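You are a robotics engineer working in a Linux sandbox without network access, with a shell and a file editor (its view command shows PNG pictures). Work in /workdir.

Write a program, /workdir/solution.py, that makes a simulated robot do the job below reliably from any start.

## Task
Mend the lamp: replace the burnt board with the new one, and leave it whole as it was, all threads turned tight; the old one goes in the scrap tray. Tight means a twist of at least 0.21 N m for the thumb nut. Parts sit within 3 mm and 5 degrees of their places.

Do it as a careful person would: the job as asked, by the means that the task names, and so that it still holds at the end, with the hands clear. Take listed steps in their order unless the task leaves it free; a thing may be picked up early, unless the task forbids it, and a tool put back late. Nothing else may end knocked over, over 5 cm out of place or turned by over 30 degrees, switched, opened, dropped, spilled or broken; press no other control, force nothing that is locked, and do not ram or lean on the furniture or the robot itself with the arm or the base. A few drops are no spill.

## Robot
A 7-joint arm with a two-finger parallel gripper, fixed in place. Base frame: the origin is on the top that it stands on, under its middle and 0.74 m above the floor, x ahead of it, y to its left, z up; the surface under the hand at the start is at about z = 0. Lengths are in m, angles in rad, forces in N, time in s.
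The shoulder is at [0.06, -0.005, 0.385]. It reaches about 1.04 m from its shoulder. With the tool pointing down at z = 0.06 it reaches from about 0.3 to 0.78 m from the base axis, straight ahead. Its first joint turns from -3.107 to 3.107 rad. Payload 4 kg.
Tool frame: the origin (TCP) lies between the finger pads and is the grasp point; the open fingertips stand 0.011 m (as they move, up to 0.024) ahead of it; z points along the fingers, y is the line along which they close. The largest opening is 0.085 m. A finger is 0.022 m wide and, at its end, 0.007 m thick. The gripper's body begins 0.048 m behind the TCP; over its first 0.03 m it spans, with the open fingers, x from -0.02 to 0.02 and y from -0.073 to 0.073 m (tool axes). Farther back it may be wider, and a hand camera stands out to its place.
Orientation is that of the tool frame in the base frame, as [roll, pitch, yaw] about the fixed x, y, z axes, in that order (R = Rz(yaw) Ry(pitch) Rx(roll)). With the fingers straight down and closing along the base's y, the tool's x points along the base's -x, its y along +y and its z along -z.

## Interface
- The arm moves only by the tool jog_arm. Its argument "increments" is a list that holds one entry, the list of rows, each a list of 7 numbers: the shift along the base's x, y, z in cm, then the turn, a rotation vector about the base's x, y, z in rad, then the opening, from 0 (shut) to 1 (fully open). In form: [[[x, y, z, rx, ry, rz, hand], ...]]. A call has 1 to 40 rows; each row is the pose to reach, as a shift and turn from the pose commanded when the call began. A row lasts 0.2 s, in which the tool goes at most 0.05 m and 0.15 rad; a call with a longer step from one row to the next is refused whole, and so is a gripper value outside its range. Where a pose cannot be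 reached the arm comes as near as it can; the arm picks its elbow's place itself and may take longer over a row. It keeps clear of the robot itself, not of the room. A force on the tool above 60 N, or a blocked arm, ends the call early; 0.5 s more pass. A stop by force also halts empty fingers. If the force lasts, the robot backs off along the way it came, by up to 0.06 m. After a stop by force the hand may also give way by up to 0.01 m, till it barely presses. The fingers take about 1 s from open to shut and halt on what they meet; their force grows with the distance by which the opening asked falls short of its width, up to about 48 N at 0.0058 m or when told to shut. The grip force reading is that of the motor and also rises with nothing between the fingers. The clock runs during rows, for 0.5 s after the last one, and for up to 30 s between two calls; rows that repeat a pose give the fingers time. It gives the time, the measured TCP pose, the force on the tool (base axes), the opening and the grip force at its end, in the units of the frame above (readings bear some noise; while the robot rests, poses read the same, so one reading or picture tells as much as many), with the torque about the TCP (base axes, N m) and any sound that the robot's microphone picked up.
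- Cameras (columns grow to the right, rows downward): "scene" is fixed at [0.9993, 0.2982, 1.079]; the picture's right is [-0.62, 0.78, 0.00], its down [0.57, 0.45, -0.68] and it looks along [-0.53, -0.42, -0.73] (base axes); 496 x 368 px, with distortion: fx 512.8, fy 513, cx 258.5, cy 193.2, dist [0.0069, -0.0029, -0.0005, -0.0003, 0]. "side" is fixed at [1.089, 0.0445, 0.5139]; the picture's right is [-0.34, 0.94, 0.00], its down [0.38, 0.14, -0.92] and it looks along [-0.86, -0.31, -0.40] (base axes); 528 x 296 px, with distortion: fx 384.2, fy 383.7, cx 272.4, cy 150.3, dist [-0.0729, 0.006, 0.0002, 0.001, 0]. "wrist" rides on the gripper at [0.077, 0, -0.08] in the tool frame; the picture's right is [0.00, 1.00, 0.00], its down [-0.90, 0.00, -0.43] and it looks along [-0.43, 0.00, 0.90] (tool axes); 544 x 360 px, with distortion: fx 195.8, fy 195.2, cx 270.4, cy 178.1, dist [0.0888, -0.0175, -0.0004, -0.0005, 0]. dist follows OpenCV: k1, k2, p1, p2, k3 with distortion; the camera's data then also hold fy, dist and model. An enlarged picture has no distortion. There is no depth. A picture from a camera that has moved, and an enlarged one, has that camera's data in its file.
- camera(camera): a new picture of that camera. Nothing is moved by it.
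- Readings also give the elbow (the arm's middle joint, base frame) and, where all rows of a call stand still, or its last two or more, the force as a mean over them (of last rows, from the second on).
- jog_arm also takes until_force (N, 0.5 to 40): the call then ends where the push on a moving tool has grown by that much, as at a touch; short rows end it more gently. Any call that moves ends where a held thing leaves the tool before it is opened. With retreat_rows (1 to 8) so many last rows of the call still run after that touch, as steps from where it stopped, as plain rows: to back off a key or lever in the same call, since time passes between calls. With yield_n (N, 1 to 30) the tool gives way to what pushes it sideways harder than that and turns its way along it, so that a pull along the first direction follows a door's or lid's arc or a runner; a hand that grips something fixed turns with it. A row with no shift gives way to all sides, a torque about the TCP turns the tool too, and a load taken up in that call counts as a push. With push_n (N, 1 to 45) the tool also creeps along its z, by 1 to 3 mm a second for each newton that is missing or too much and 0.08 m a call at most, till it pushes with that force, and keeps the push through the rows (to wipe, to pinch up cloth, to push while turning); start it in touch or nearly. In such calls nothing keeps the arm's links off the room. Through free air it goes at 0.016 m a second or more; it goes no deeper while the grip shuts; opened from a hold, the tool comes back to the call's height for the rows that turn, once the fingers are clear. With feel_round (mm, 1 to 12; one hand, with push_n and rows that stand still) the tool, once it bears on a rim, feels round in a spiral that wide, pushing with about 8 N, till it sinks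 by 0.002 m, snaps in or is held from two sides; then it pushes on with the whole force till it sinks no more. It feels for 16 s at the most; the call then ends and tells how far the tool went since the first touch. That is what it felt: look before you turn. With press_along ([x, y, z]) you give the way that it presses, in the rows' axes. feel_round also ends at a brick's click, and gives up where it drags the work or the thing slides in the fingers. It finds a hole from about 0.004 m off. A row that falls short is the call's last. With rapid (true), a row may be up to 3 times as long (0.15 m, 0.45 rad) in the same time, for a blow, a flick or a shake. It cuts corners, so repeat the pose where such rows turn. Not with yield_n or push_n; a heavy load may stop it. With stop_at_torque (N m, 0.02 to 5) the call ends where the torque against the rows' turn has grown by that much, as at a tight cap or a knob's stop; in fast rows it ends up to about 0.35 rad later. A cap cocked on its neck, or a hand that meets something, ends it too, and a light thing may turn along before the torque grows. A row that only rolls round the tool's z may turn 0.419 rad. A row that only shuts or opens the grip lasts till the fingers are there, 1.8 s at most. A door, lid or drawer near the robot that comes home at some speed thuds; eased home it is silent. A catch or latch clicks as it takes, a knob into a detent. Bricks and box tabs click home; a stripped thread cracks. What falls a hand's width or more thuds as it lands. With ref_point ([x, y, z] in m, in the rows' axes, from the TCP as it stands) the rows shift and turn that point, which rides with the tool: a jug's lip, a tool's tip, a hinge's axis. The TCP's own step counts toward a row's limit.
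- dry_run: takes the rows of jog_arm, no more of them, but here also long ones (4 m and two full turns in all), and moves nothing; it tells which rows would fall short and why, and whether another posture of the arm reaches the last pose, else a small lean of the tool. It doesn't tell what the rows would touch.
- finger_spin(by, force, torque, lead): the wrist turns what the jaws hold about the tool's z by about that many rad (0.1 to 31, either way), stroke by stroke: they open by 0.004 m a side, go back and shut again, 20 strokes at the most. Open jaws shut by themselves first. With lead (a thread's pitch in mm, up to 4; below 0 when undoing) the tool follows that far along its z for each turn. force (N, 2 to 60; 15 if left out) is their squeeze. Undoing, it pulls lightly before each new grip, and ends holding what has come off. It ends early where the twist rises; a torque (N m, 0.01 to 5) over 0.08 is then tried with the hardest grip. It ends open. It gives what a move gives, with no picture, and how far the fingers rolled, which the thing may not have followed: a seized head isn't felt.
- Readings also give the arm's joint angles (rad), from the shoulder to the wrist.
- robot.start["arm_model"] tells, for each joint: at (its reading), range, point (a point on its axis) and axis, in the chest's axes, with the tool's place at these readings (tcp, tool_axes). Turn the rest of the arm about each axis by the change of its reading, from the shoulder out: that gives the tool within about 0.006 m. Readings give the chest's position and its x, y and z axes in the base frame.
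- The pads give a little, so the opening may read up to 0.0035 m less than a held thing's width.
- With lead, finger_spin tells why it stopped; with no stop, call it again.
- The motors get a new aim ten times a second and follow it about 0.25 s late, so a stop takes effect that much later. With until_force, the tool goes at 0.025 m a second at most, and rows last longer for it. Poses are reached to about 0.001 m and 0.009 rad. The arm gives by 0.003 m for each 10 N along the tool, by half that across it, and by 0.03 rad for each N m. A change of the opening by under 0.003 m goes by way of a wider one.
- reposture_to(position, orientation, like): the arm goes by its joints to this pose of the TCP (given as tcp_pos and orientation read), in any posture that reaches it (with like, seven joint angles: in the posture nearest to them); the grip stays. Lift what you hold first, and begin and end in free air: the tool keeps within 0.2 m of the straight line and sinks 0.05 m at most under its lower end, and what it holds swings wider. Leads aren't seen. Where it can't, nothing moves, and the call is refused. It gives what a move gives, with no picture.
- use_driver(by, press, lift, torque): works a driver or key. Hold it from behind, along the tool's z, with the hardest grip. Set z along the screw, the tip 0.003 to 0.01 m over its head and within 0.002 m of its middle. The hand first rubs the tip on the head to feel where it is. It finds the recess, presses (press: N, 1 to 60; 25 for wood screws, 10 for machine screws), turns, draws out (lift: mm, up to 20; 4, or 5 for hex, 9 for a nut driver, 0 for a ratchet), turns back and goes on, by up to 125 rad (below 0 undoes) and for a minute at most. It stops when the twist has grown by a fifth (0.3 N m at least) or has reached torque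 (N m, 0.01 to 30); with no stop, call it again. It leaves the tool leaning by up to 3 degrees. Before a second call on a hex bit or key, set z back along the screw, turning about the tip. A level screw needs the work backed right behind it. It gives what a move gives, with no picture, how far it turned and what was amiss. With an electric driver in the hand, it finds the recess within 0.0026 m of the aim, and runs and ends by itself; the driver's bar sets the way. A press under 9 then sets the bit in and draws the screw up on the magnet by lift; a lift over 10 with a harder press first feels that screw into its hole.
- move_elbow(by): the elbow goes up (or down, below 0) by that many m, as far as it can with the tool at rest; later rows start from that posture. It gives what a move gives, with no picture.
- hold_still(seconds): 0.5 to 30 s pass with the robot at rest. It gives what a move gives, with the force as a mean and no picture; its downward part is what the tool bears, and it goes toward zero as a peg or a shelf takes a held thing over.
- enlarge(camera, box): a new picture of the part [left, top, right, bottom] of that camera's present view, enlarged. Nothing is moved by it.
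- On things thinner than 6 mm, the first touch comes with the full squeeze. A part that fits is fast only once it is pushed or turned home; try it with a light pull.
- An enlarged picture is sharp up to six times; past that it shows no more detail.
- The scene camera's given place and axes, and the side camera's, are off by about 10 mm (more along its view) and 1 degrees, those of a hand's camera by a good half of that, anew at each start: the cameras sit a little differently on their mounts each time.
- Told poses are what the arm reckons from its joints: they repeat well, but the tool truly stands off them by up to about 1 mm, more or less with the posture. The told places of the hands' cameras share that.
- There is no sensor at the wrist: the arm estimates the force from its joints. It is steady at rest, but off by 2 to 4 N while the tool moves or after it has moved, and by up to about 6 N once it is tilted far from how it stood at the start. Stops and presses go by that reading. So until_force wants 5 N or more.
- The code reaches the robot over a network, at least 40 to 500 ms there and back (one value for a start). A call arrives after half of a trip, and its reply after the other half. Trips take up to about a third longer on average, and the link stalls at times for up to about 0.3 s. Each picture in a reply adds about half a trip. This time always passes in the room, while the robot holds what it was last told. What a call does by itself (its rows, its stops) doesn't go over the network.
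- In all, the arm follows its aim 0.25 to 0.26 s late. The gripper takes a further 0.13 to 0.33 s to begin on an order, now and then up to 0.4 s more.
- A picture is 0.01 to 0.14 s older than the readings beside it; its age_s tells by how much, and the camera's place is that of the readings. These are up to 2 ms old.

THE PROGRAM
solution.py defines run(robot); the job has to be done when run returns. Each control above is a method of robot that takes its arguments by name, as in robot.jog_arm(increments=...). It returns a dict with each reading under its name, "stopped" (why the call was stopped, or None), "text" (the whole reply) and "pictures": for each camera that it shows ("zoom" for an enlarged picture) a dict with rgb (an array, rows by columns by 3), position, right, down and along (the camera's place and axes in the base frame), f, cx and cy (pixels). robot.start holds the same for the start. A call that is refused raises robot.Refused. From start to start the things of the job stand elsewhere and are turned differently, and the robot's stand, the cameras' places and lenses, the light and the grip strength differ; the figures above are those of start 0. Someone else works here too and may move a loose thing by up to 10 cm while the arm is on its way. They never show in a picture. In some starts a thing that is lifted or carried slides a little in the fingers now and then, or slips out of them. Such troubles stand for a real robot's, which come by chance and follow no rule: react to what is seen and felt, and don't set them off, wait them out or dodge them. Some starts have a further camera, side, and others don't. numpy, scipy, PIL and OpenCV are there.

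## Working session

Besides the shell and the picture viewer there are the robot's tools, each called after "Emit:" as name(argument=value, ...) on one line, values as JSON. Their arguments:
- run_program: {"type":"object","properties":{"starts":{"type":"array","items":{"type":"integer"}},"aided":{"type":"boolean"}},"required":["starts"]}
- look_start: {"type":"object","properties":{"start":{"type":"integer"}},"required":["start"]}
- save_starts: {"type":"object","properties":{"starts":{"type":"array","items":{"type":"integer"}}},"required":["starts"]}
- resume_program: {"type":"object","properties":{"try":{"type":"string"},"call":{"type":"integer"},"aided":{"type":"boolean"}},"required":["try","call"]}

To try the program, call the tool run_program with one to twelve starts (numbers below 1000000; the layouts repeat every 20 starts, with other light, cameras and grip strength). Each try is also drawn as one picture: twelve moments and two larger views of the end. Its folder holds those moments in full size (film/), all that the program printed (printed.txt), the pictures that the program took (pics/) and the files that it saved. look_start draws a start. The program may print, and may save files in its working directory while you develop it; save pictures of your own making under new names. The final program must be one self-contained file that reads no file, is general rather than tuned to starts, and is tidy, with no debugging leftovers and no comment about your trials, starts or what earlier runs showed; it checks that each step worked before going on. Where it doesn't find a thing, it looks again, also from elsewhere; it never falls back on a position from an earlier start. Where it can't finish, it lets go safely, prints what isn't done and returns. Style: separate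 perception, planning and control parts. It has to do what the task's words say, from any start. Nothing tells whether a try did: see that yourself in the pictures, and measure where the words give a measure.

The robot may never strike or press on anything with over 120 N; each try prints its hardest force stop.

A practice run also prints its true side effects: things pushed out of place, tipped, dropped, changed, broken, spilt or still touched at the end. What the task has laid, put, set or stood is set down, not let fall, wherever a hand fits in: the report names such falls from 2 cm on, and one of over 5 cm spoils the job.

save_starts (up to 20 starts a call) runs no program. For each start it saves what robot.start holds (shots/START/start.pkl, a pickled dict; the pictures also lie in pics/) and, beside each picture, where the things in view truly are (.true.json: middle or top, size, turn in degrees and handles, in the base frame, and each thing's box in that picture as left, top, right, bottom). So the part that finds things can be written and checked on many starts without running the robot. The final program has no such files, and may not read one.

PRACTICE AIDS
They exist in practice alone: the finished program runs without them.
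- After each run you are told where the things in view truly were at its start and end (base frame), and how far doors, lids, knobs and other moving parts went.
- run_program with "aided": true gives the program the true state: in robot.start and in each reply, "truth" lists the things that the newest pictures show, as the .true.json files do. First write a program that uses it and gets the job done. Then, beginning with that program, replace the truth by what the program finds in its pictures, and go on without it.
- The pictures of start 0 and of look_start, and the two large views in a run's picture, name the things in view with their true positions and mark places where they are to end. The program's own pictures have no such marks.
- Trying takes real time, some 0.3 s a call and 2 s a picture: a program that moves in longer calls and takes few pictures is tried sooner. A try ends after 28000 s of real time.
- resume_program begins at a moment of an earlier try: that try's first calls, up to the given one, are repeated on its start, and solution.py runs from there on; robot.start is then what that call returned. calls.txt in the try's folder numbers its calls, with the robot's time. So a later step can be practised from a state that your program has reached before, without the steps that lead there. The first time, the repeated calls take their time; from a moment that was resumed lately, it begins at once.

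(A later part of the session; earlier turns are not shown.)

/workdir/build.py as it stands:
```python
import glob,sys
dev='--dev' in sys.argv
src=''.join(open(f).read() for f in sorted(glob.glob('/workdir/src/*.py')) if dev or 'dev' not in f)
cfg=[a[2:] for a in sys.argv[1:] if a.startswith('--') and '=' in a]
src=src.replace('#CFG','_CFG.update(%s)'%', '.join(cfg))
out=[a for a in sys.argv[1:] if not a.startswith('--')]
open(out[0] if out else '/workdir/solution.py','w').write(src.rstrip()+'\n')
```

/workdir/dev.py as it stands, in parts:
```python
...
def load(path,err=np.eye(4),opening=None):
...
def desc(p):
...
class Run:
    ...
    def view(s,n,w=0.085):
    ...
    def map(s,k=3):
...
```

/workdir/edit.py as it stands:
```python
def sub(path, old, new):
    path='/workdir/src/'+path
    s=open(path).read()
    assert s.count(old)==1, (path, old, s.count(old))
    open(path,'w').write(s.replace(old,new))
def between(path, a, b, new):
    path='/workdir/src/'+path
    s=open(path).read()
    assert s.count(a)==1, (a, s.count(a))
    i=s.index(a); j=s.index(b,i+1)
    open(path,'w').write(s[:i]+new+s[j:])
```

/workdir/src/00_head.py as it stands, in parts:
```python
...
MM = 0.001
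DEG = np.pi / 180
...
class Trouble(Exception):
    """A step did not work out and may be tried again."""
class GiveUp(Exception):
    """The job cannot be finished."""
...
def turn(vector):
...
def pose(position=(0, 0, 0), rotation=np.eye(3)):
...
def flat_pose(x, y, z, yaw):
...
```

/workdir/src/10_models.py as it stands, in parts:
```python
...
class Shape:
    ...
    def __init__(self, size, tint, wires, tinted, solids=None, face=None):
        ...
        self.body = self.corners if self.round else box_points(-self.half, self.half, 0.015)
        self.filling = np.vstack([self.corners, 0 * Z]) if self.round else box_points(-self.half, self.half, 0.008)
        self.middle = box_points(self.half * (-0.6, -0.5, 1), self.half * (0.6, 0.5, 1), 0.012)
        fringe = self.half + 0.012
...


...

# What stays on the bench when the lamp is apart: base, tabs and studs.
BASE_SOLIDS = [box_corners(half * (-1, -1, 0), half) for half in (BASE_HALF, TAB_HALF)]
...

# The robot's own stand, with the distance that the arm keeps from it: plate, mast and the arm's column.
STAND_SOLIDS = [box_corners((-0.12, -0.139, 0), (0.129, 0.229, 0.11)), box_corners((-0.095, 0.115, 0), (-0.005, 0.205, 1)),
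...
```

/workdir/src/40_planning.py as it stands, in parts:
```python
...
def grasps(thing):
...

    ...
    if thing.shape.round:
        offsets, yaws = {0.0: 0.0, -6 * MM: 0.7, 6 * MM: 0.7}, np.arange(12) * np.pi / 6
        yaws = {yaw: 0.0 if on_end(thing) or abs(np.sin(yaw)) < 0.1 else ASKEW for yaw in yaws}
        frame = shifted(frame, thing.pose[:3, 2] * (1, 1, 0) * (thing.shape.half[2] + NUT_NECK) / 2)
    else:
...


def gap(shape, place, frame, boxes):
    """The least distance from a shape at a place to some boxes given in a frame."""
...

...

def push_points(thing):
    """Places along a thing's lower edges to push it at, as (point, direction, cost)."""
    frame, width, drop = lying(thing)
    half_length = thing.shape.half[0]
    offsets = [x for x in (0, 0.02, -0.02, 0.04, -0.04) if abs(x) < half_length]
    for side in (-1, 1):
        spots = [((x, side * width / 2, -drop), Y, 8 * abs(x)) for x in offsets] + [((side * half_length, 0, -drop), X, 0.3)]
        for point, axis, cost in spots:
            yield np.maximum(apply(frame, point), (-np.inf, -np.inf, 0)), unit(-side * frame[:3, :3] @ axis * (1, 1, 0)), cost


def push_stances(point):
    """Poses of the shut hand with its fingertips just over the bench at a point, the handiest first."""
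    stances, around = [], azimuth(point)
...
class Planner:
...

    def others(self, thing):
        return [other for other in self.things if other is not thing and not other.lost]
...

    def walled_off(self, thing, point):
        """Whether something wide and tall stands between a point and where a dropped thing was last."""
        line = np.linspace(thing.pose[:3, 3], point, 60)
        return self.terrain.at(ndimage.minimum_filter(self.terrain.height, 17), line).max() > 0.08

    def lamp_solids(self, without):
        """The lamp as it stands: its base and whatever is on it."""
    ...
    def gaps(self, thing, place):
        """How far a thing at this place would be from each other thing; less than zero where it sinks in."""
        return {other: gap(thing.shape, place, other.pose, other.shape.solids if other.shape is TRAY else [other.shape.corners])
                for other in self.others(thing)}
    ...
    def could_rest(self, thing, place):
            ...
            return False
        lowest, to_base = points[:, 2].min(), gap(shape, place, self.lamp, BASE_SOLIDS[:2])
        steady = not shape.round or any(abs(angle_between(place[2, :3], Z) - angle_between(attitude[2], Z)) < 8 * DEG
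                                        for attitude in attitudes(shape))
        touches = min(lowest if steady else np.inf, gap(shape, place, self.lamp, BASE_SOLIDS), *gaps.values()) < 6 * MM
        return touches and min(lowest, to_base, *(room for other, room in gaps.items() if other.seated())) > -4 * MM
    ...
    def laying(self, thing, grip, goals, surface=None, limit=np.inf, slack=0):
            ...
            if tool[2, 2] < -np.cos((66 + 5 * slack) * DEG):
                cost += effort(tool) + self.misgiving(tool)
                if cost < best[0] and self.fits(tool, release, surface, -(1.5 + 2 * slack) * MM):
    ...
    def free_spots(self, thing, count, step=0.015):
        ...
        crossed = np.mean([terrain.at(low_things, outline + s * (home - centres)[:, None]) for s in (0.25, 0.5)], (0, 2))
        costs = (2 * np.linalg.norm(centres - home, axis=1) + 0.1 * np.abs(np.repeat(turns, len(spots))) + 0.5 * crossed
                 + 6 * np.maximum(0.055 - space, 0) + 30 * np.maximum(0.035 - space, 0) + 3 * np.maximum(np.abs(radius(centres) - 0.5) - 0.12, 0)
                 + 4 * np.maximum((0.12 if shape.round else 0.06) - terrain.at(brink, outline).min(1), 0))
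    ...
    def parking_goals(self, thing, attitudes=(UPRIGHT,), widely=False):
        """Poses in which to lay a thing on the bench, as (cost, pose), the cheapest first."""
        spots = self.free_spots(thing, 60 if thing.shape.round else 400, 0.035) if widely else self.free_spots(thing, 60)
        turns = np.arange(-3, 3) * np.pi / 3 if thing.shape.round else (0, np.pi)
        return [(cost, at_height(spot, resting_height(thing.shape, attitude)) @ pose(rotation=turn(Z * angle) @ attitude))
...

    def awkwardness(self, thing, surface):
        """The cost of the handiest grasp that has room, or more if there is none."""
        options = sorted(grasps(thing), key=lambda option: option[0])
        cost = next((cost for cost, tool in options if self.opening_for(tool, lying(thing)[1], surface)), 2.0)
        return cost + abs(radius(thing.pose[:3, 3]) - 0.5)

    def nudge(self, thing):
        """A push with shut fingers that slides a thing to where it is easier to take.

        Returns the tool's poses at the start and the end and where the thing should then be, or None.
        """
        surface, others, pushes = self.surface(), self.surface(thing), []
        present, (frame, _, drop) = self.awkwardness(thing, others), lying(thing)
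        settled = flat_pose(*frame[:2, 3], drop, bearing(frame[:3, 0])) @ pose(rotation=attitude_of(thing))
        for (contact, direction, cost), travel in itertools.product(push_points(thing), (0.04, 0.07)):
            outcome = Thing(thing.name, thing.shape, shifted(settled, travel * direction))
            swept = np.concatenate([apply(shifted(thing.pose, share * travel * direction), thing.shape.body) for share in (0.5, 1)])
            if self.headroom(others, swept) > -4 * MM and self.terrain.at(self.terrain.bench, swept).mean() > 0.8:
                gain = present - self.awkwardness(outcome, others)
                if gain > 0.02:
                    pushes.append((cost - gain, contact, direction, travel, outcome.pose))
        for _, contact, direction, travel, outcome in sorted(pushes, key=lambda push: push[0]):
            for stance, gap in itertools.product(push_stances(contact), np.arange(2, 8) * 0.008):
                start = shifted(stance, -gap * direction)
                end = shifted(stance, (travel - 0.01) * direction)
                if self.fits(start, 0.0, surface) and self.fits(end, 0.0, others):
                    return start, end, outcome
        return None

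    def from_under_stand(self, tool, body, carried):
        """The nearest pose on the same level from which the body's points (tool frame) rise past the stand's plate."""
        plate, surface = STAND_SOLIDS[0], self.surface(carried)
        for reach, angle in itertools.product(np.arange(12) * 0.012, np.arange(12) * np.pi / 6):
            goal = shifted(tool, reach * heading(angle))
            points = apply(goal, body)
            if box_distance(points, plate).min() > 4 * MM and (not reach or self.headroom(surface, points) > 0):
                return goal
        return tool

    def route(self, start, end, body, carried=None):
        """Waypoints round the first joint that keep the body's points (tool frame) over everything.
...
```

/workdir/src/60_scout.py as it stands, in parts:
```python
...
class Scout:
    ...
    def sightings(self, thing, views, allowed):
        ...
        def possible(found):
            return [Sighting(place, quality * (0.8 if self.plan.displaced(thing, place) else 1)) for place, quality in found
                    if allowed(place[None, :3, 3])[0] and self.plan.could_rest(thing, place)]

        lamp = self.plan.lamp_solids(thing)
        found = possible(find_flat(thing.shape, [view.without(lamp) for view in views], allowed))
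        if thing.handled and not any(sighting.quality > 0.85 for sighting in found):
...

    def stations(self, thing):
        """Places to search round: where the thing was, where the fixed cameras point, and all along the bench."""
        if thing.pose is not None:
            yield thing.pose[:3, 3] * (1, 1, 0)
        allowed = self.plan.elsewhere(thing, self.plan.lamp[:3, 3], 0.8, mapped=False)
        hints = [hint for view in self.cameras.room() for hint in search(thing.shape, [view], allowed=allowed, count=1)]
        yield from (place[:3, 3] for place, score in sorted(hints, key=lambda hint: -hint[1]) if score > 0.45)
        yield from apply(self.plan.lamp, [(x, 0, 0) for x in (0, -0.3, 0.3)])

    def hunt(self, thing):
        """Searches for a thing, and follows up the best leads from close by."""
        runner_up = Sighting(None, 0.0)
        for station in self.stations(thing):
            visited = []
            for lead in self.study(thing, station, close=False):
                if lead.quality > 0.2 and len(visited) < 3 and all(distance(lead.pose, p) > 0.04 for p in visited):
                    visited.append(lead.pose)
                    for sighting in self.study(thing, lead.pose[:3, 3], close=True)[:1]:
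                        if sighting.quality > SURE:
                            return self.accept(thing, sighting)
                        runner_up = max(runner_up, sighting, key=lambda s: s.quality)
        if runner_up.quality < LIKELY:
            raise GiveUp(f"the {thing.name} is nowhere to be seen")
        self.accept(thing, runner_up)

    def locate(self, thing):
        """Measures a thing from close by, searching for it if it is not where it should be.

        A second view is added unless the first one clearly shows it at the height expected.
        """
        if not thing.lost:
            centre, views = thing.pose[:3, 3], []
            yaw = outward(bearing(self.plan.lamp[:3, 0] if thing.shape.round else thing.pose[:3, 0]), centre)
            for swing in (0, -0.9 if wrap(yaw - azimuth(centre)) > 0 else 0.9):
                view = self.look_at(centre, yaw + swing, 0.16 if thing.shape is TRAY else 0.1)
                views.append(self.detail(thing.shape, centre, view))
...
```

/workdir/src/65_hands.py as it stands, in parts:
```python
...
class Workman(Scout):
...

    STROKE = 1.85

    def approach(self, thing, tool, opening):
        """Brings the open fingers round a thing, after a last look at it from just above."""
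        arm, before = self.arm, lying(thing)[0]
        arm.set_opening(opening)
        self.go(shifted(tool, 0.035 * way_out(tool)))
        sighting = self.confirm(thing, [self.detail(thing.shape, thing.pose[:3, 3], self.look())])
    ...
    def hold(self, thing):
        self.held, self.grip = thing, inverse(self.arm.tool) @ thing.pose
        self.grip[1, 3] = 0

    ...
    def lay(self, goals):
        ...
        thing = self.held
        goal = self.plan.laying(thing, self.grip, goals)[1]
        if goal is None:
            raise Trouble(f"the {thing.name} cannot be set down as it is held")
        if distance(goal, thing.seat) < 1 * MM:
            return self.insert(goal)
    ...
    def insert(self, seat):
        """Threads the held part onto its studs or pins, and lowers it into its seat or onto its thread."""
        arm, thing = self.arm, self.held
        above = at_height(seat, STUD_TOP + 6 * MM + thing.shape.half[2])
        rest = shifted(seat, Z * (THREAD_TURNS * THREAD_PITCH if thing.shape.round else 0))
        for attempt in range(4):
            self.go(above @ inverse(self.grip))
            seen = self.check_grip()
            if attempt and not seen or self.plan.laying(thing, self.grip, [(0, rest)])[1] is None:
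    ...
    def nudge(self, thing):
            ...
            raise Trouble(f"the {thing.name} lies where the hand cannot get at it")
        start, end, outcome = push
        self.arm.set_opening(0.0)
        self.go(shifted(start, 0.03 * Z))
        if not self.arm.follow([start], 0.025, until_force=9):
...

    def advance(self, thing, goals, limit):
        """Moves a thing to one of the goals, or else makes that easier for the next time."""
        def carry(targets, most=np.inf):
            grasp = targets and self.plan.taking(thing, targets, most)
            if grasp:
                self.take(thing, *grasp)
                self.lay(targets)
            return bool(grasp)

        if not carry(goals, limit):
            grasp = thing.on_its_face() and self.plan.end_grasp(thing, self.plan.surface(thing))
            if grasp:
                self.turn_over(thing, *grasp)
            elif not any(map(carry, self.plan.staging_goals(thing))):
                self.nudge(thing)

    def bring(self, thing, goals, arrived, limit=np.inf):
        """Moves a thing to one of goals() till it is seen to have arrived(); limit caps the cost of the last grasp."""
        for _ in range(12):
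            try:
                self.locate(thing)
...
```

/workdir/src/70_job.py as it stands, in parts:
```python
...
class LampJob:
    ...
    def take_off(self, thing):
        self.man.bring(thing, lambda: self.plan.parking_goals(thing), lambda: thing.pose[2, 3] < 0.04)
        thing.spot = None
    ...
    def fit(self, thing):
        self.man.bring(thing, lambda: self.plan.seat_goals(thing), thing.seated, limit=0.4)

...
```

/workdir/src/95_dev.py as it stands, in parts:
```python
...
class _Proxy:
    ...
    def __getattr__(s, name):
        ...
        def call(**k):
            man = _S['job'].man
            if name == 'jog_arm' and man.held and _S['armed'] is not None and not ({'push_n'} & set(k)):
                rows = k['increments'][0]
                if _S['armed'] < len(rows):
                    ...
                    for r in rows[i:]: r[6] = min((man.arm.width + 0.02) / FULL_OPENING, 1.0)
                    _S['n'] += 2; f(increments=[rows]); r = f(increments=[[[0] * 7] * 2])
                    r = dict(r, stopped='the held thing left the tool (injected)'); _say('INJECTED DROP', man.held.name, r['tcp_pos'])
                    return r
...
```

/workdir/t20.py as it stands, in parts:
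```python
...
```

```bash
cd /workdir && python3 - <<'EOF'
from edit import *
P='40_planning.py'
sub(P,"cost += effort(tool) + self.misgiving(tool)","cost += effort(tool)")
between(P,'    def awkwardness(','    def from_under_stand','''    def awkwardness(self, thing, surface):
        """The cost of the handiest grasp that has room, or more if there is none."""
        options = sorted((option for option in grasps(thing) if option[0] < 2), key=lambda option: option[0])
        cost = next((cost for cost, tool in options if self.opening_for(tool, lying(thing)[1], surface)), 2.0)
        return cost + abs(radius(thing.pose[:3, 3]) - 0.5)

    def pushes(self, thing, travels):
        """Ways to slide a thing to where it is easier to take, the best first, as (contact, shift, outcome).

        Other parts may be shoved along, though at a cost.
        """
        others, fixed, found = self.surface(thing), self.terrain.surface(self.fixed_solids(thing)), []
        present, (frame, _, drop) = self.awkwardness(thing, others), lying(thing)
        settled = flat_pose(*frame[:2, 3], drop, bearing(frame[:3, 0])) @ pose(rotation=attitude_of(thing))
        core = thing.shape.body * (1, 0.6, 1)
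        for (direction, contacts), travel in itertools.product(push_points(thing), travels):
            outcome = Thing(thing.name, thing.shape, shifted(settled, travel * direction))
            swept = np.concatenate([apply(shifted(thing.pose, share * travel * direction), core) for share in (0.33, 0.67, 1)])
            if self.headroom(fixed, swept) > -4 * MM and self.terrain.at(self.terrain.bench, swept).mean() > 0.8:
                gain = present - self.awkwardness(outcome, others)
                shoving = 0.5 * (self.headroom(others, swept) < -4 * MM)
                if gain > 0.02:
                    found += [(cost + shoving - gain, contact, travel * direction, outcome.pose) for cost, contact in contacts]
        return [push[1:] for push in sorted(found, key=lambda push: push[0])]

    def nudge(self, thing):
        """A push with shut fingers that slides a thing to where it is easier to take.

        Returns the tool's poses at the start and the end and where the thing should then be, or None.
        """
        surface, fixed = self.surface(), self.terrain.surface(self.fixed_solids(thing))
        for travels in ((0.04, 0.07), (0.11, 0.16)):
            for contact, shift, outcome in self.pushes(thing, travels):
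                for stance, gap in itertools.product(push_stances(contact), np.arange(2, 8) * 0.008):
                    start, end = shifted(stance, -gap * unit(shift)), shifted(stance, shift - 0.01 * unit(shift))
                    if (self.fits(start, 0.0, surface) and not self.misgiving(start)
                            and all(self.fits(shifted(end, -back * shift), 0.0, fixed) for back in (0, 0.3, 0.6))):
                        return start, end, outcome
        return None

''')
between(P,'def push_points(thing):','def push_stances','''def push_points(thing):
    """The directions in which to push a thing, each with its places along the lower edge, as (cost, point)."""
    frame, width, drop = lying(thing)
    half_length = thing.shape.half[0]
    offsets = [x for x in (0, 0.02, -0.02, 0.04, -0.04) if abs(x) < half_length]
    for side in (-1, 1):
        flank, tip = [(8 * abs(x), (x, side * width / 2, -drop)) for x in offsets], [(0.3, (side * half_length, 0, -drop))]
        for axis, spots in ((Y, flank), (X, tip)):
            contacts = [(cost, np.maximum(apply(frame, point), (-np.inf, -np.inf, 0))) for cost, point in spots]
            yield unit(-side * frame[:3, :3] @ axis * (1, 1, 0)), contacts


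''')
sub(P,'''    def others(self, thing):''','''    def fixed_solids(self, without):
        """What must not be pushed: the stand, the lamp and the tray."""
        trays = [solid for other in self.others(without) if other.shape is TRAY for solid in other.solids()]
        return STAND_SOLIDS + self.lamp_solids(without) + trays

    def others(self, thing):''')
sub(P,"def gap(shape, place, frame, boxes):","def gap_to(shape, place, frame, boxes):")
s=open('src/'+P).read()
s=s.replace("{other: gap(","{other: gap_to(").replace("min(), gap(shape","min(), gap_to(shape").replace("np.inf, gap(shape","np.inf, gap_to(shape")
open('src/'+P,'w').write(s)
# tall things between home and spot
sub(P,'''        costs = (2 * np.linalg.norm(centres - home, axis=1) + 0.1 * np.abs(np.repeat(turns, len(spots))) + 0.5 * crossed
''','''        tall_things = ndimage.maximum_filter(terrain.height, 15) > STUD_TOP
        crossed += 4 * np.mean([terrain.at(tall_things, centres + s * (home - centres)) for s in (0.2, 0.4, 0.6, 0.8)], 0)
        costs = (2 * np.linalg.norm(centres - home, axis=1) + 0.1 * np.abs(np.repeat(turns, len(spots))) + 0.5 * crossed
''')
H='65_hands.py'
sub(H,'''        goal = self.plan.laying(thing, self.grip, goals)[1]
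        if goal is None:
            raise Trouble(f"the {thing.name} cannot be set down as it is held")
''','''        goal = self.plan.goal_in_hand(thing, self.grip, goals)
''')
sub(H,'''        arm, before = self.arm, lying(thing)[0]
''','''        arm, before, self.aim = self.arm, lying(thing)[0], tool
''')
sub(H,'''        self.held, self.grip = thing, inverse(self.arm.tool) @ thing.pose
''','''        self.held, self.grip, self.aim = thing, inverse(self.arm.tool) @ thing.pose, None
''')
sub(H,'''        arm, thing = self.arm, self.held
        with contextlib.suppress(Trouble):
            if thing and''','''        arm, thing = self.arm, self.held
        if self.aim is not None:
            self.plan.mishaps.append(self.aim)
            self.aim = None
        with contextlib.suppress(Trouble):
            if thing and''')
sub(H,'''    STROKE = 1.85

''','''    STROKE = 1.85

    def __init__(self, robot):
        super().__init__(robot)
        self.aim = None

''')
sub(H,'''        start, end, outcome = push
''','''        start, end, outcome = push
        self.plan.mishaps.append(start)
''')
between(H,'    def advance(','    def bring','''    def advance(self, thing, goals, limit):
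        """Moves a thing to one of the goals, or else makes that easier for the next time."""
        def carry(targets, most=PROPER):
            grasp = targets and self.plan.taking(thing, targets, most)
            if grasp:
                self.take(thing, *grasp)
                self.lay(targets)
            return bool(grasp)

        if carry(goals, limit):
            return
        grasp = thing.on_its_face() and self.plan.end_grasp(thing, self.plan.surface(thing))
        if grasp:
            self.turn_over(thing, *grasp)
        elif not any(map(carry, self.plan.staging_goals(thing))):
            if not carry(self.plan.parking_goals(thing, [attitude_of(thing)]), np.inf):
                self.nudge(thing)

''')
sub(H,"def bring(self, thing, goals, arrived, limit=np.inf):","def bring(self, thing, goals, arrived, limit=PROPER):")
sub(H,"for _ in range(12):\n            try:","for _ in range(20):\n            try:")
sub('70_job.py','limit=0.4','limit=NEAT')
sub('70_job.py','lambda: thing.pose[2, 3] < 0.04)','lambda: rests_on_bench(thing.shape, thing.pose))')
S='60_scout.py'
sub(S,'(0.8 if self.plan.displaced','(0.9 if self.plan.displaced')
sub(S,'''        lamp = self.plan.lamp_solids(thing)
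''','''        twins = [other for other in self.plan.others(thing) if other.shape.tint == thing.shape.tint]
        views = [view.without([solid for twin in twins for solid in twin.solids()]) for view in views]
        lamp = self.plan.lamp_solids(thing)
''')
between(S,'    def stations(','    def locate','''    def stations(self, thing):
        """Places to search round: where the thing was, all along the bench, and where the fixed cameras point."""
        if thing.pose is not None:
            yield thing.pose[:3, 3] * (1, 1, 0)
        yield from apply(self.plan.lamp, [(x, 0, 0) for x in (0, -0.3, 0.3)])
        allowed = self.plan.elsewhere(thing, self.plan.lamp[:3, 3], 0.8, mapped=False)
        hints = [hint for view in self.cameras.room() for hint in search(thing.shape, [view], allowed=allowed, count=1)]
        for place, score in sorted(hints, key=lambda hint: -hint[1]):
            if score > 0.45 and not self.plan.walled_off(thing, place[:3, 3]):
                yield place[:3, 3]

    def leads(self, thing, station, visited):
        """Up to three places worth a closer look, as seen from a station, leaving out those already visited."""
        found = []
        for place, quality in self.study(thing, station, close=False):
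            fresh = all(distance(place, other) > 0.04 for other in found) and all(distance(place, other) > 0.015 for other in visited)
            if quality > 0.2 and fresh and not self.plan.walled_off(thing, place[:3, 3]):
                found.append(place)
        return found[:3]

    def hunt(self, thing):
        """Searches for a thing, and follows up the best leads from close by."""
        runner_up, visited = Sighting(None, 0.0), []
        for station in self.stations(thing):
            for lead in self.leads(thing, station, visited):
                visited.append(lead)
                for sighting in self.study(thing, lead[:3, 3], close=True)[:1]:
                    if sighting.quality > SURE:
                        return self.accept(thing, sighting)
                    runner_up = max(runner_up, sighting, key=lambda s: s.quality)
        if runner_up.quality < LIKELY:
            raise GiveUp(f"the {thing.name} is nowhere to be seen")
        self.accept(thing, runner_up)

''')
between(P,'    def walled_off(','    def lamp_solids','''    def walled_off(self, thing, point):
        """Whether something wide and tall stands between a point and where a dropped thing was last."""
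        tall_things = ndimage.minimum_filter(self.terrain.height, 17) > 0.08
        return thing.handled and self.terrain.at(tall_things, np.linspace(thing.pose[:3, 3], point, 60)).any()

''')
EOF
cat > t25.py <<'EOF'
from t20 import *
from t11 import lean
def plan_step(P,t,goals,limit):
    t0=time.time()
    for k,g in enumerate(itertools.chain([goals],P.staging_goals(t),[None])):
        if g is None: g=P.parking_goals(t,[attitude_of(t)]); lim=np.inf
        else: lim=limit if k==0 else PROPER
        r=g and P.taking(t,g,lim)
        if r: return 'stage %d lean %.0f tool %s in thing %s -> %s %.0fs'%(k,lean(r[0]),desc(r[0]),(inverse(t.pose)@r[0])[:3,3].round(3),desc(P.goal_in_hand(t,inverse(r[0])@t.pose,g)),time.time()-t0)
    r=P.nudge(t)
    return 'STUCK' if not r else 'push %s by %s %.0fs'%(desc(r[0]),((r[1]-r[0])[:2,3]*1000).round(),time.time()-t0)
if __name__=='__main__':
  for a in sys.argv[1:]:
    r,n=a.split(':'); n=int(n); r=r if '_' in r else '022_start'+r
    R=Run(r); n=[e[0] for e in R.log if e[1]=='sightings' and e[0]>=n][0]
    R,e,P,T,th,S,views=setup(r,n); th.pose,th.lost=e[4],False
    for t in P.things: t.spot=None
    print(a,n,th.name,desc(th.pose)); print('   ',plan_step(P,th,*((P.tray_goals(th,T['scrap tray']),PROPER) if 'burnt' in th.name else (P.seat_goals(th),NEAT))))
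EOF
python3 t25.py 45:365 48:735 59:425 43:1020
```

```text
45:365 365 burnt board p=[487.4  185.88  64.29] yaw=-134.68 tilt=177.68
    stage 0 lean 2 tool p=[507.96 207.6   80.8 ] yaw=45.32 tilt=177.68 in thing [-0.03   0.    -0.016] -> p=[290.49 -49.16  13.16] yaw=-134.46 tilt=179.95 0s
48:735 738 first thumb nut p=[528.84 218.38  12.38] yaw=-1.83 tilt=53.00
    STUCK
59:425 428 reflector p=[ 358.4  -206.96    7.06] yaw=-45.95 tilt=0.01
    push p=[ 279.14 -125.03   28.02] yaw=-65.04 tilt=180.00 by [ 53. -55.] 1s
43:1020 1028 first thumb nut p=[436.8   66.36  12.38] yaw=91.30 tilt=53.00
    stage 1 lean 10 tool p=[442.97  66.5   27.62] yaw=1.30 tilt=170.00 in thing [0.    0.008 0.014] -> p=[545.21 126.59  10.  ] yaw=120.01 tilt=0.00 0s
```

```bash
cd /workdir && cat > t26.py <<'EOF'
from t25 import *
R,e,P,T,th,S,views=setup('022_start45',365); th.pose,th.lost=e[4],False
r=P.taking(th,P.tray_goals(th,T['scrap tray'])); L=inverse(P.lamp)
print(desc(L@th.pose),desc(L@r[0]),r[1]); print([l for l in open(R.dir+'/log.txt') if l.startswith(('[370','[371','[372','[373','[374','[375'))])
print(open(R.dir+'/calls.txt').read().split('\n')[368:377])
R,e,P,T,th,S,views=setup('022_start48',738); th.pose,th.lost=e[4],False; L=inverse(P.lamp)
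print(desc(L@th.pose),(L@th.pose)[:3,2],[(t.name,t.seated(),t.lost) for t in P.things])
sf=P.surface(th)
o=[(P.headroom(sf,apply(t,hand_points(.04))),P.headroom(sf,apply(t,hand_points(.03))),c,lean(t),posture(t) is not None,bearing((L@t)[:3,0])/DEG) for c,t in grasps(th)]
for x in sorted(o,key=lambda x:-min(x[:2]))[:8]: print(np.round(x,4))
for tr in ((.04,.07),(.11,.16)): print([(c.round(3),s.round(2)) for c,s,_ in P.pushes(th,tr)])
EOF
python3 t26.py
```

```text
p=[-73.57 -25.32  64.3 ] yaw=179.82 tilt=177.68 p=[-43.67 -24.76  80.81] yaw=-0.18 tilt=177.68 0.057999999999999996
['[375 700s] PRINT Trying again: the fingers did not close on the burnt board.\n', '[375 700s] recover  q [ 0.4  0.9 -0.1  1.7  0.2  0.6  0.2]\n']
['369 686.9 s camera', '370 688.2 s jog_arm', '371 690.3 s jog_arm', '372 691.3 s jog_arm', '373 692.6 s jog_arm', '374 693.6 s jog_arm', '375 699.5 s jog_arm', '376 701.4 s jog_arm', '377 703.2 s jog_arm']
p=[ 28.92 -57.15  12.37] yaw=-46.74 tilt=53.00 [-0.5816 -0.5474  0.6018] [('shield', np.True_, False), ('window', np.True_, False), ('reflector', np.True_, False), ('first thumb nut', np.False_, False), ('second thumb nut', np.False_, False), ('burnt board', np.False_, False), ('new board', np.True_, False), ('scrap tray', False, False)]
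[  0.0031   0.0026   6.7472  60.       0.     103.2637]
[-0.0329 -0.0334  6.7472 60.      1.     73.2637]
[ -0.0329  -0.0334   6.0472  60.       0.     103.2637]
[-0.0344 -0.0351  6.6076 52.      1.     73.2637]
[ -0.0344  -0.0351   5.9076  52.       1.     103.2637]
[  0.0032  -0.0351   6.6076  52.       1.     103.2637]
[-0.0361 -0.0368  6.4854 45.      1.     73.2637]
[ -0.0361  -0.0368   5.7854  45.       1.     103.2637]
[(array([0.515, 0.219, 0.   ]), array([ 0.07, -0.  ,  0.  ])), (array([0.529, 0.232, 0.   ]), array([-0.  , -0.07,  0.  ])), (array([0.515, 0.219, 0.   ]), array([ 0.04, -0.  ,  0.  ])), (array([0.529, 0.232, 0.   ]), array([-0.  , -0.04,  0.  ]))]
[(array([0.515, 0.219, 0.   ]), array([ 0.11, -0.  ,  0.  ])), (array([0.515, 0.219, 0.   ]), array([ 0.16, -0.01,  0.  ])), (array([0.529, 0.232, 0.   ]), array([-0.  , -0.11,  0.  ])), (array([0.529, 0.232, 0.   ]), array([-0.01, -0.16,  0.  ]))]
```

```bash
cd /workdir && python3 - <<'EOF'
from edit import *
P='40_planning.py'
between('10_models.py','# What stays on the bench','# The robot','''# What stays on the bench when the lamp is apart: base and tabs, and on them the studs and the pins.
BASE_BLOCKS = [box_corners(half * (-1, -1, 0), half) for half in (BASE_HALF, TAB_HALF)]
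BASE_SOLIDS = BASE_BLOCKS + [box_corners((side * x - half, -half, 0), (side * x + half, half, top)) for side in (-1, 1)
                             for x, half, top in ((STUD_X, 8 * MM, STUD_TOP), (PIN_X, 6 * MM, PIN_TOP))]

''')
sub(P,'BASE_SOLIDS[:2]','BASE_BLOCKS')
sub(P,'''        offsets, yaws = {0.0: 0.0, -6 * MM: 0.7, 6 * MM: 0.7}, np.arange(12) * np.pi / 6
        yaws = {yaw: 0.0 if on_end(thing) or abs(np.sin(yaw)) < 0.1 else ASKEW for yaw in yaws}
''','''        offsets = {0.0: 0.0, -7 * MM: 0.7, 7 * MM: 0.7}
        yaws = {k * np.pi / 12: 0.3 * (k % 2) if on_end(thing) or k % 12 == 0 else ASKEW for k in range(24)}
''')
between(P,'def push_points(thing):','def push_stances','''def push_points(thing):
    """The directions in which to push a thing, each with its places along the lower edge, as (cost, point)."""
    frame, width, drop = lying(thing)
    for angle in np.arange(0, 2 * np.pi, np.pi / (6 if thing.shape.round else 2)):
        way, flank = heading(angle), not thing.shape.round and abs(np.sin(angle)) > 0.5
        edge = -way * (width / 2 if flank else thing.shape.half[0]) - drop * Z
        costs = {x: 8 * abs(x) if flank else 0.3 + 30 * abs(x) for x in ((0, 0.02, -0.02, 0.04, -0.04) if flank else (0, 0.01, -0.01))}
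        points = np.maximum(apply(frame, edge + np.outer(list(costs), np.cross(Z, way))), (-np.inf, -np.inf, 0))
        yield unit(frame[:3, :3] @ way * (1, 1, 0)), list(zip(costs.values(), points))


''')
EOF
python3 t25.py 45:365 48:735 59:425 43:1020
cat > t27.py <<'EOF'
# synthetic recovery planning: random flat landings near the lamp; counts steps / STUCK
from t11 import *
import multiprocessing as mp
def settle(n):
    a=angle_between(n.pose[:3,2],Z)/DEG
    if n.shape.round:
        b=0 if a<25 else 53 if a<68 else 90 if a<117 else 180
        att=turn(Z*(bearing(n.pose[:3,2])+np.pi/2))@turn(X*b*DEG)
    else:
        b=0 if a<60 else 90 if a<120 else 180; att=turn(Z*bearing(n.pose[:3,0]))@turn(X*b*DEG)
    n.pose=pose((*n.pose[:2,3],resting_height(n.shape,att)),att); return b
def step(P,t,goals,limit):
    def carry(g,lim=PROPER):
        r=g and P.taking(t,g,lim)
        if r: t.pose=P.goal_in_hand(t,inverse(r[0])@t.pose,g)
        return bool(r)
    if carry(goals,limit): return 'go'
    g=t.on_its_face() and P.end_grasp(t,P.surface(t))
    if g:
        s=P.somersault(t,inverse(g[0])@t.pose)
        if s: t.pose=s[1]; return 'flip'
        return 'NOFLIP'
    if any(map(carry,P.staging_goals(t))): return 'park'
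    if carry(P.parking_goals(t,[attitude_of(t)]),np.inf): return 'any'
    r=P.nudge(t)
    if r: t.pose=r[2]; P.mishaps.append(r[0]); return 'push'
    return 'STUCK'
def work(a):
    s,name=a; rng=np.random.default_rng([s,len(name),SEED]); P,th=synth(s); n=th[name]; out=[]; t0=time.time()
    th['burnt'].pose=shifted(th['tray'].pose,-.002*Z)
    for k in ('new','reflector','window','shield'):
        if k==name: break
        th[k].pose=th[k].seat
    for trial in range(3):
        att=attitudes(n.shape)[rng.integers(len(attitudes(n.shape)))]; P.mishaps=[]
        for _ in range(3000):
            p=P.lamp@pose((rng.uniform(-.2,.2),rng.uniform(-.14,.14),resting_height(n.shape,att)),turn(Z*(rng.uniform(-3,3) if n.shape.round else rng.normal()*.4))@att)
            g=min(gap_to(n.shape,p,P.lamp,BASE_BLOCKS),*P.gaps(n,p).values())
            if 0<g<(.004 if trial<2 else 1) and P.terrain.at(P.terrain.height,apply(p,n.shape.filling)).max()==0 and gap_to(n.shape,p,np.eye(4),STAND_SOLIDS)>0: break
        n.pose=p; txt=['%d'%settle(n)]; where=(inverse(P.lamp)@p)
        for k in range(9):
            t=step(P,n,P.seat_goals(n),NEAT)
            if t in('go','STUCK','NOFLIP'): txt.append(t); break
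            txt.append(t+'%d'%settle(n))
        if txt[-1]!='go': txt.append('!!'+desc(where)+' now '+desc(inverse(P.lamp)@n.pose)); pickle.dump((P,n.name),open(f'tmp/stuck_{s}_{name}_{trial}.pkl','wb'))
        out.append(' '.join(txt))
    return '%d %s: %s %.0fs'%(s,name,' | '.join(out),time.time()-t0)
SEED=int(sys.argv[1])
if __name__=='__main__':
    with mp.Pool(2) as p:
        for l in p.imap(work,[(s,n) for n in sys.argv[2].split(',') for s in map(int,sys.argv[3:])]): print(l,flush=True)
EOF
timeout 550 python3 t27.py 0 n1,new,reflector,shield 0 3 5 8 12 19 | cut -c1-260
```

```text
45:365 365 burnt board p=[487.4  185.88  64.29] yaw=-134.68 tilt=177.68
    stage 0 lean 2 tool p=[518.5  218.26  80.9 ] yaw=45.32 tilt=177.68 in thing [-0.045  0.    -0.016] -> p=[290.49 -49.16  13.16] yaw=-134.46 tilt=179.95 0s
48:735 738 first thumb nut p=[528.84 218.38  12.38] yaw=-1.83 tilt=53.00
    stage 5 lean 10 tool p=[535.62 207.93  27.62] yaw=-46.83 tilt=170.00 in thing [0.007 0.006 0.017] -> p=[616.48 216.98  12.39] yaw=74.90 tilt=53.00 1s
59:425 428 reflector p=[ 358.4  -206.96    7.06] yaw=-45.95 tilt=0.01
    push p=[ 279.14 -125.03   28.02] yaw=-65.04 tilt=180.00 by [ 53. -55.] 1s
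43:1020 1028 first thumb nut p=[436.8   66.36  12.38] yaw=91.30 tilt=53.00
    stage 1 lean 10 tool p=[442.97  66.5   27.62] yaw=1.30 tilt=170.00 in thing [0.    0.008 0.014] -> p=[545.21 126.59  10.  ] yaw=120.01 tilt=0.00 0s
0 n1: 53 any53 park0 go | 0 park0 go | 180 park90 park53 park0 go 18s
3 n1: 53 any53 park0 go | 0 go | 90 park0 go 1s
5 n1: 53 park0 go | 0 go | 90 any90 park53 park0 go 3s
8 n1: 0 park0 go | 90 any90 park0 go | 53 any53 park0 go 3s
12 n1: 180 park90 park53 park0 go | 90 park90 park0 go | 0 park0 go 8s
19 n1: 0 go | 0 park0 go | 180 park90 park53 park0 go 16s
0 new: 90 park0 go | 180 push180 park180 flip0 go | 0 go 4s
3 new: 0 go | 0 park0 go | 90 park0 go 2s
5 new: 180 park180 flip0 go | 180 park180 flip0 go | 0 go 3s
8 new: 90 park0 go | 180 push180 park180 flip0 go | 0 go 5s
12 new: 90 park0 go | 180 push180 flip0 go | 0 go 6s
19 new: 180 park180 flip0 go | 90 park0 go | 180 park180 flip0 go 5s
0 reflector: 0 go | 90 park0 go | 0 go 2s
3 reflector: 0 go | 90 park0 go | 90 park0 go 5s
5 reflector: 90 park0 go | 90 park0 go | 90 park0 go 7s
8 reflector: 90 park0 go | 0 go | 90 park0 go 5s
12 reflector: 0 go | 0 go | 0 go 0s
19 reflector: 0 go | 0 push0 push0 park0 go | 90 park0 go 4s
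0 shield: 90 park0 go | 90 park0 go | 90 park0 go 10s
3 shield: 90 park0 go | 90 park0 go | 180 park180 flip0 go 9s
5 shield: 0 push0 go | 180 park180 flip0 go | 0 go 4s
8 shield: 0 go | 180 park180 flip0 go | 90 park0 go 3s
12 shield: 0 go | 0 go | 0 go 0s
19 shield: 180 park180 flip0 go | 180 park180 flip0 go | 90 park0 go 13s
```

```bash
cd /workdir && python3 - <<'EOF'
s=open('t27.py').read()
s=s.replace('''        n.pose=p; txt=['%d'%settle(n)]; where=(inverse(P.lamp)@p)
''','''        n.pose=p; txt=['%d'%settle(n)]
        if SEED%2 and not n.shape.round:
            for _ in range(5000):
                yaw=rng.uniform(-3,3); Rm=turn(Z*yaw)@turn(Y*rng.uniform(12,55)*DEG)@turn(X*rng.normal()*12*DEG)@att
                p=P.lamp@pose((rng.uniform(-.17,.17),rng.uniform(-.13,.13),resting_height(n.shape,Rm)),Rm)
                pts=apply(inverse(P.lamp)@p,n.shape.filling); d=box_distance(pts,BASE_BLOCKS[0]); k=d.argmin()
                if 0<d[k]<.002 and pts[k,2]>.05 and n.shape.filling[k,0]<0 and min(P.gaps(n,p).values())>0 and gap_to(n.shape,p,P.lamp,BASE_SOLIDS)>0 and P.terrain.at(P.terrain.height,apply(p,n.shape.filling)).max()==0: break
            n.pose=p; txt=['lean%.0f'%(angle_between(p[:3,2],Z)/DEG)]
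        where=(inverse(P.lamp)@p)
''')
open('t27.py','w').write(s)
EOF
(timeout 560 python3 t27.py 1 new,reflector,window,shield 0 2 3 5 7 8 10 12 14 16 19 > tmp/o1.txt 2>&1; grep -c . tmp/o1.txt; grep -E '!!|Error' tmp/o1.txt | cut -c1-330; head -5 tmp/o1.txt | cut -c1-200)
```

```text
44
0 new: lean148 flip0 go | lean34 park0 go | lean35 park0 go 1s
2 new: lean152 park180 flip0 go | lean46 park0 go | lean124 park180 flip0 go 7s
3 new: lean132 park180 flip0 go | lean157 park180 flip0 go | lean34 park0 go 8s
5 new: lean38 park0 go | lean155 park180 flip0 go | lean86 park0 go 5s
7 new: lean132 park180 flip0 go | lean85 park0 go | lean94 park0 go 9s
```

```bash
cd /workdir && python3 - <<'EOF'
from edit import *
sub('10_models.py','''        self.filling = np.vstack([self.corners, 0 * Z]) if self.round else box_points(-self.half, self.half, 0.008)
''','''        self.filling = np.concatenate([box_points(box.min(0), box.max(0), 0.008) for box in self.solids])
        self.filling = np.vstack([self.corners, 0 * Z]) if self.round else self.filling
''')
sub('95_dev.py','''            man = _S['job'].man
''','''            man = _S['job'].man
            if _S['t'] > _CFG.get('cap', 3600): raise RuntimeError('dev time cap')
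''')
sub('95_dev.py','''                    _S['n'] += 2; f(increments=[rows]); r = f(increments=[[[0] * 7] * 2])
''','''                    _S['n'] += 2; f(increments=[rows]); r = f(increments=[[[0] * 6 + [rows[-1][6]]] * 3]); man.arm.opening = rows[-1][6] * FULL_OPENING
''')
EOF
timeout 570 python3 t27.py 2 n1,window,new,reflector 1 2 4 6 7 9 10 11 13 14 15 16 17 18 > tmp/o2.txt 2>&1; grep -c . tmp/o2.txt; grep -E '!!|Error' tmp/o2.txt | cut -c1-330
```

```text
56
6 new: 90 push90 any90 any90 any90 any90 any90 any90 any90 any90 !!p=[-63.88  64.12  18.  ] yaw=-7.02 tilt=90.00 now p=[-225.  165.   18.] yaw=180.00 tilt=90.00 | 180 NOFLIP !!p=[-152.54  131.71    9.  ] yaw=-22.74 tilt=180.00 now p=[-152.54  131.71    9.  ] yaw=-22.74 tilt=180.00 | 180 any180 any180 any180 any180 any180 any180 
```

```bash
cd /workdir && grep -E '^6 ' tmp/o2.txt | cut -c1-700; cat > t28.py <<'EOF'
from dev import *
P,name=pickle.load(open(sys.argv[1],'rb')); t=[x for x in P.things if x.name==name][0]
h=P.surface(); im=cv2.applyColorMap((np.minimum(h,.29)/0.29*255).astype(np.uint8),cv2.COLORMAP_TURBO); im[(h==0)&P.terrain.bench]=(200,200,200); im[(h==0)&~P.terrain.bench]=(90,160,90)
for c,s in P.free_spots(t,400,0.035): im[P.terrain.footprint(apply(s,box_corners((-.003,-.003,0),(.003,.003,0))))]=(255,0,255)
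im[P.terrain.footprint(apply(t.pose,t.shape.corners))]=(0,255,255)
cv2.imwrite('tmp/m.png',cv2.resize(im[60:320,40:380][::-1,::-1],None,fx=3,fy=3,interpolation=cv2.INTER_NEAREST)); print(len(P.free_spots(t,400,0.035)),desc(t.pose))
EOF
ls tmp/stuck_6*; python3 t28.py tmp/stuck_6_new_0.pkl
```

```text
6 n1: 53 any53 park0 go | 0 push0 go | 0 go 5s
6 window: 90 park0 go | 90 park0 go | 90 park0 go 10s
6 new: 90 push90 any90 any90 any90 any90 any90 any90 any90 any90 !!p=[-63.88  64.12  18.  ] yaw=-7.02 tilt=90.00 now p=[-225.  165.   18.] yaw=180.00 tilt=90.00 | 180 NOFLIP !!p=[-152.54  131.71    9.  ] yaw=-22.74 tilt=180.00 now p=[-152.54  131.71    9.  ] yaw=-22.74 tilt=180.00 | 180 any180 any180 any180 any180 any180 any180 any180 any180 any180 !!p=[176.83  54.68   9.  ] yaw=-7.73 tilt=180.00 now p=[-225.  165.    9.] yaw=0.00 tilt=180.00 42s
6 reflector: 0 go | 90 park0 go | 0 go 2s
tmp/stuck_6_new_0.pkl
tmp/stuck_6_new_1.pkl
tmp/stuck_6_new_2.pkl
0 p=[175. 302.  18.] yaw=180.00 tilt=90.00
```

View /workdir/tmp/m.png

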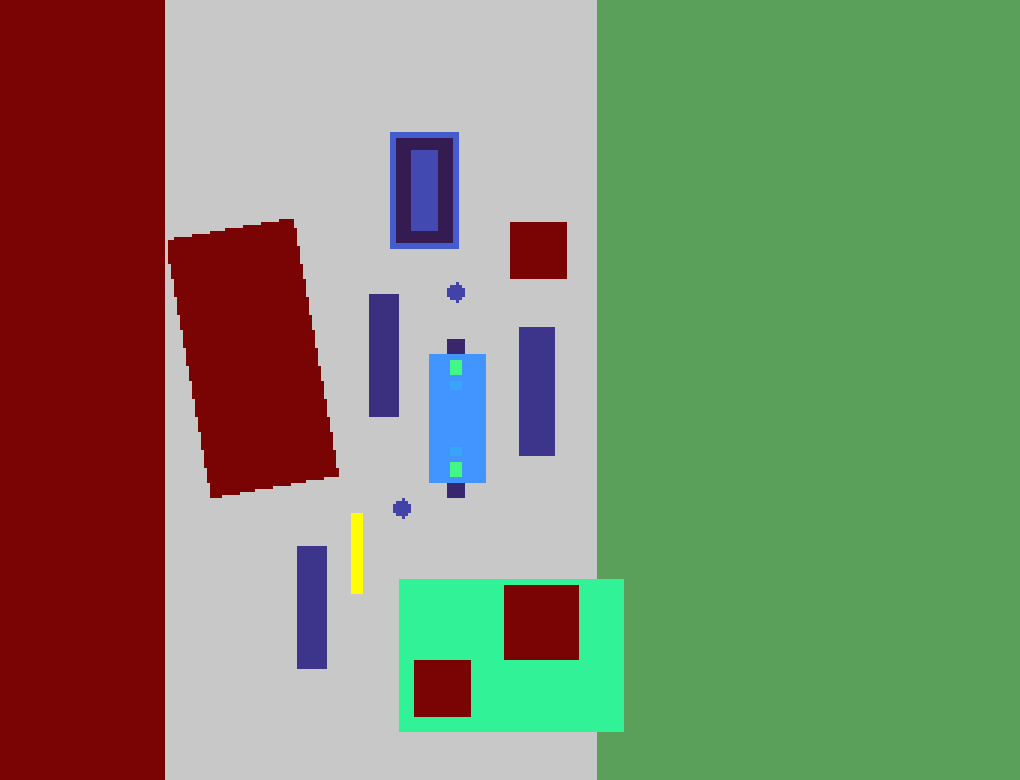

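```bash
cd /workdir && python3 - <<'EOF'
from edit import *
P='40_planning.py'
sub(P,'''        spots = self.free_spots(thing, 60 if thing.shape.round else 400, 0.035) if widely else self.free_spots(thing, 60)
''','''        spots = self.free_spots(thing, 60)
        if widely:
            spots = sorted(spots[::2] + self.free_spots(thing, 60 if thing.shape.round else 400, 0.035), key=lambda spot: spot[0])
''')
sub('65_hands.py','''        if grasp:
            self.turn_over(thing, *grasp)''','''        if grasp and self.plan.somersault(thing, inverse(grasp[0]) @ thing.pose):
            self.turn_over(thing, *grasp)''')
s=open('t27.py').read().replace("        return 'NOFLIP'\n","");open('t27.py','w').write(s)
EOF
timeout 570 python3 t27.py 2 new 6 > tmp/o2.txt 2>&1; cat tmp/o2.txt | cut -c1-630; for s in 4 6 8; do timeout 170 python3 t27.py $s new,shield 6 12 19 2 2>&1 | cut -c1-300 | grep '!!'; done
```

```text
6 new: 90 push90 park0 go | 180 park180 park180 park180 park180 park180 park180 park180 park180 park180 !!p=[-152.54  131.71    9.  ] yaw=-22.74 tilt=180.00 now p=[300. 165.   9.] yaw=30.00 tilt=180.00 | 180 park180 park180 park180 park180 park180 park180 park180 park180 park180 !!p=[176.83  54.68   9.  ] yaw=-7.73 tilt=180.00 now p=[300. 165.   9.] yaw=30.00 tilt=180.00 75s
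6 new: 180 park180 park180 park180 park180 park180 park180 park180 park180 park180 !!p=[-115.06  125.89    9.  ] yaw=4.31 tilt=180.00 now p=[300. 165.   9.] yaw=30.00 tilt=180.00 | 180 push180 park180 park180 park180 park180 park180 park180 park180 park180 !!p=[45.14 67.69  9.  ] yaw=-3.41 tilt=180.
2 new: 90 park0 go | 90 STUCK !!p=[-92.72 -58.86  18.  ] yaw=-10.99 tilt=90.00 now p=[-92.72 -58.86  18.  ] yaw=-10.99 tilt=90.00 | 180 push180 park180 flip0 go 8s
```

```bash
cd /workdir && python3 t28.py tmp/stuck_2_new_1.pkl; cat > t29.py <<'EOF'
from dev import *
P,name=pickle.load(open(sys.argv[1],'rb')); t=[x for x in P.things if x.name==name][0]; L=inverse(P.lamp)
for tr in ((.04,.07),(.11,.16)): print([(apply(L,c).round(3),(L[:3,:3]@s).round(2)) for c,s,_ in P.pushes(t,tr)])
EOF
python3 t29.py tmp/stuck_2_new_1.pkl
```

```text
32 p=[307.28  78.14  18.  ] yaw=-10.99 tilt=90.00
[(array([-0.091, -0.05 ,  0.   ]), array([-0.01, -0.04,  0.  ])), (array([-0.091, -0.05 ,  0.   ]), array([-0.01, -0.07,  0.  ])), (array([-0.071, -0.054,  0.   ]), array([-0.01, -0.04,  0.  ])), (array([-0.111, -0.046,  0.   ]), array([-0.01, -0.04,  0.  ])), (array([-0.071, -0.054,  0.   ]), array([-0.01, -0.07,  0.  ])), (array([-0.111, -0.046,  0.   ]), array([-0.01, -0.07,  0.  ])), (array([-0.052, -0.058,  0.   ]), array([-0.01, -0.04,  0.  ])), (array([-0.13 , -0.042,  0.   ]), array([-0.01, -0.04,  0.  ])), (array([-0.052, -0.058,  0.   ]), array([-0.01, -0.07,  0.  ])), (array([-0.13 , -0.042,  0.   ]), array([-0.01, -0.07,  0.  ]))]
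[(array([-0.091, -0.05 ,  0.   ]), array([-0.03, -0.16,  0.  ])), (array([-0.091, -0.05 ,  0.   ]), array([-0.02, -0.11,  0.  ])), (array([-0.071, -0.054,  0.   ]), array([-0.03, -0.16,  0.  ])), (array([-0.111, -0.046,  0.   ]), array([-0.03, -0.16,  0.  ])), (array([-0.071, -0.054,  0.   ]), array([-0.02, -0.11,  0.  ])), (array([-0.111, -0.046,  0.   ]), array([-0.02, -0.11,  0.  ])), (array([-0.052, -0.058,  0.   ]), array([-0.03, -0.16,  0.  ])), (array([-0.13 , -0.042,  0.   ]), array([-0.03, -0.16,  0.  ])), (array([-0.052, -0.058,  0.   ]), array([-0.02, -0.11,  0.  ])), (array([-0.13 , -0.042,  0.   ]), array([-0.02, -0.11,  0.  ]))]
```

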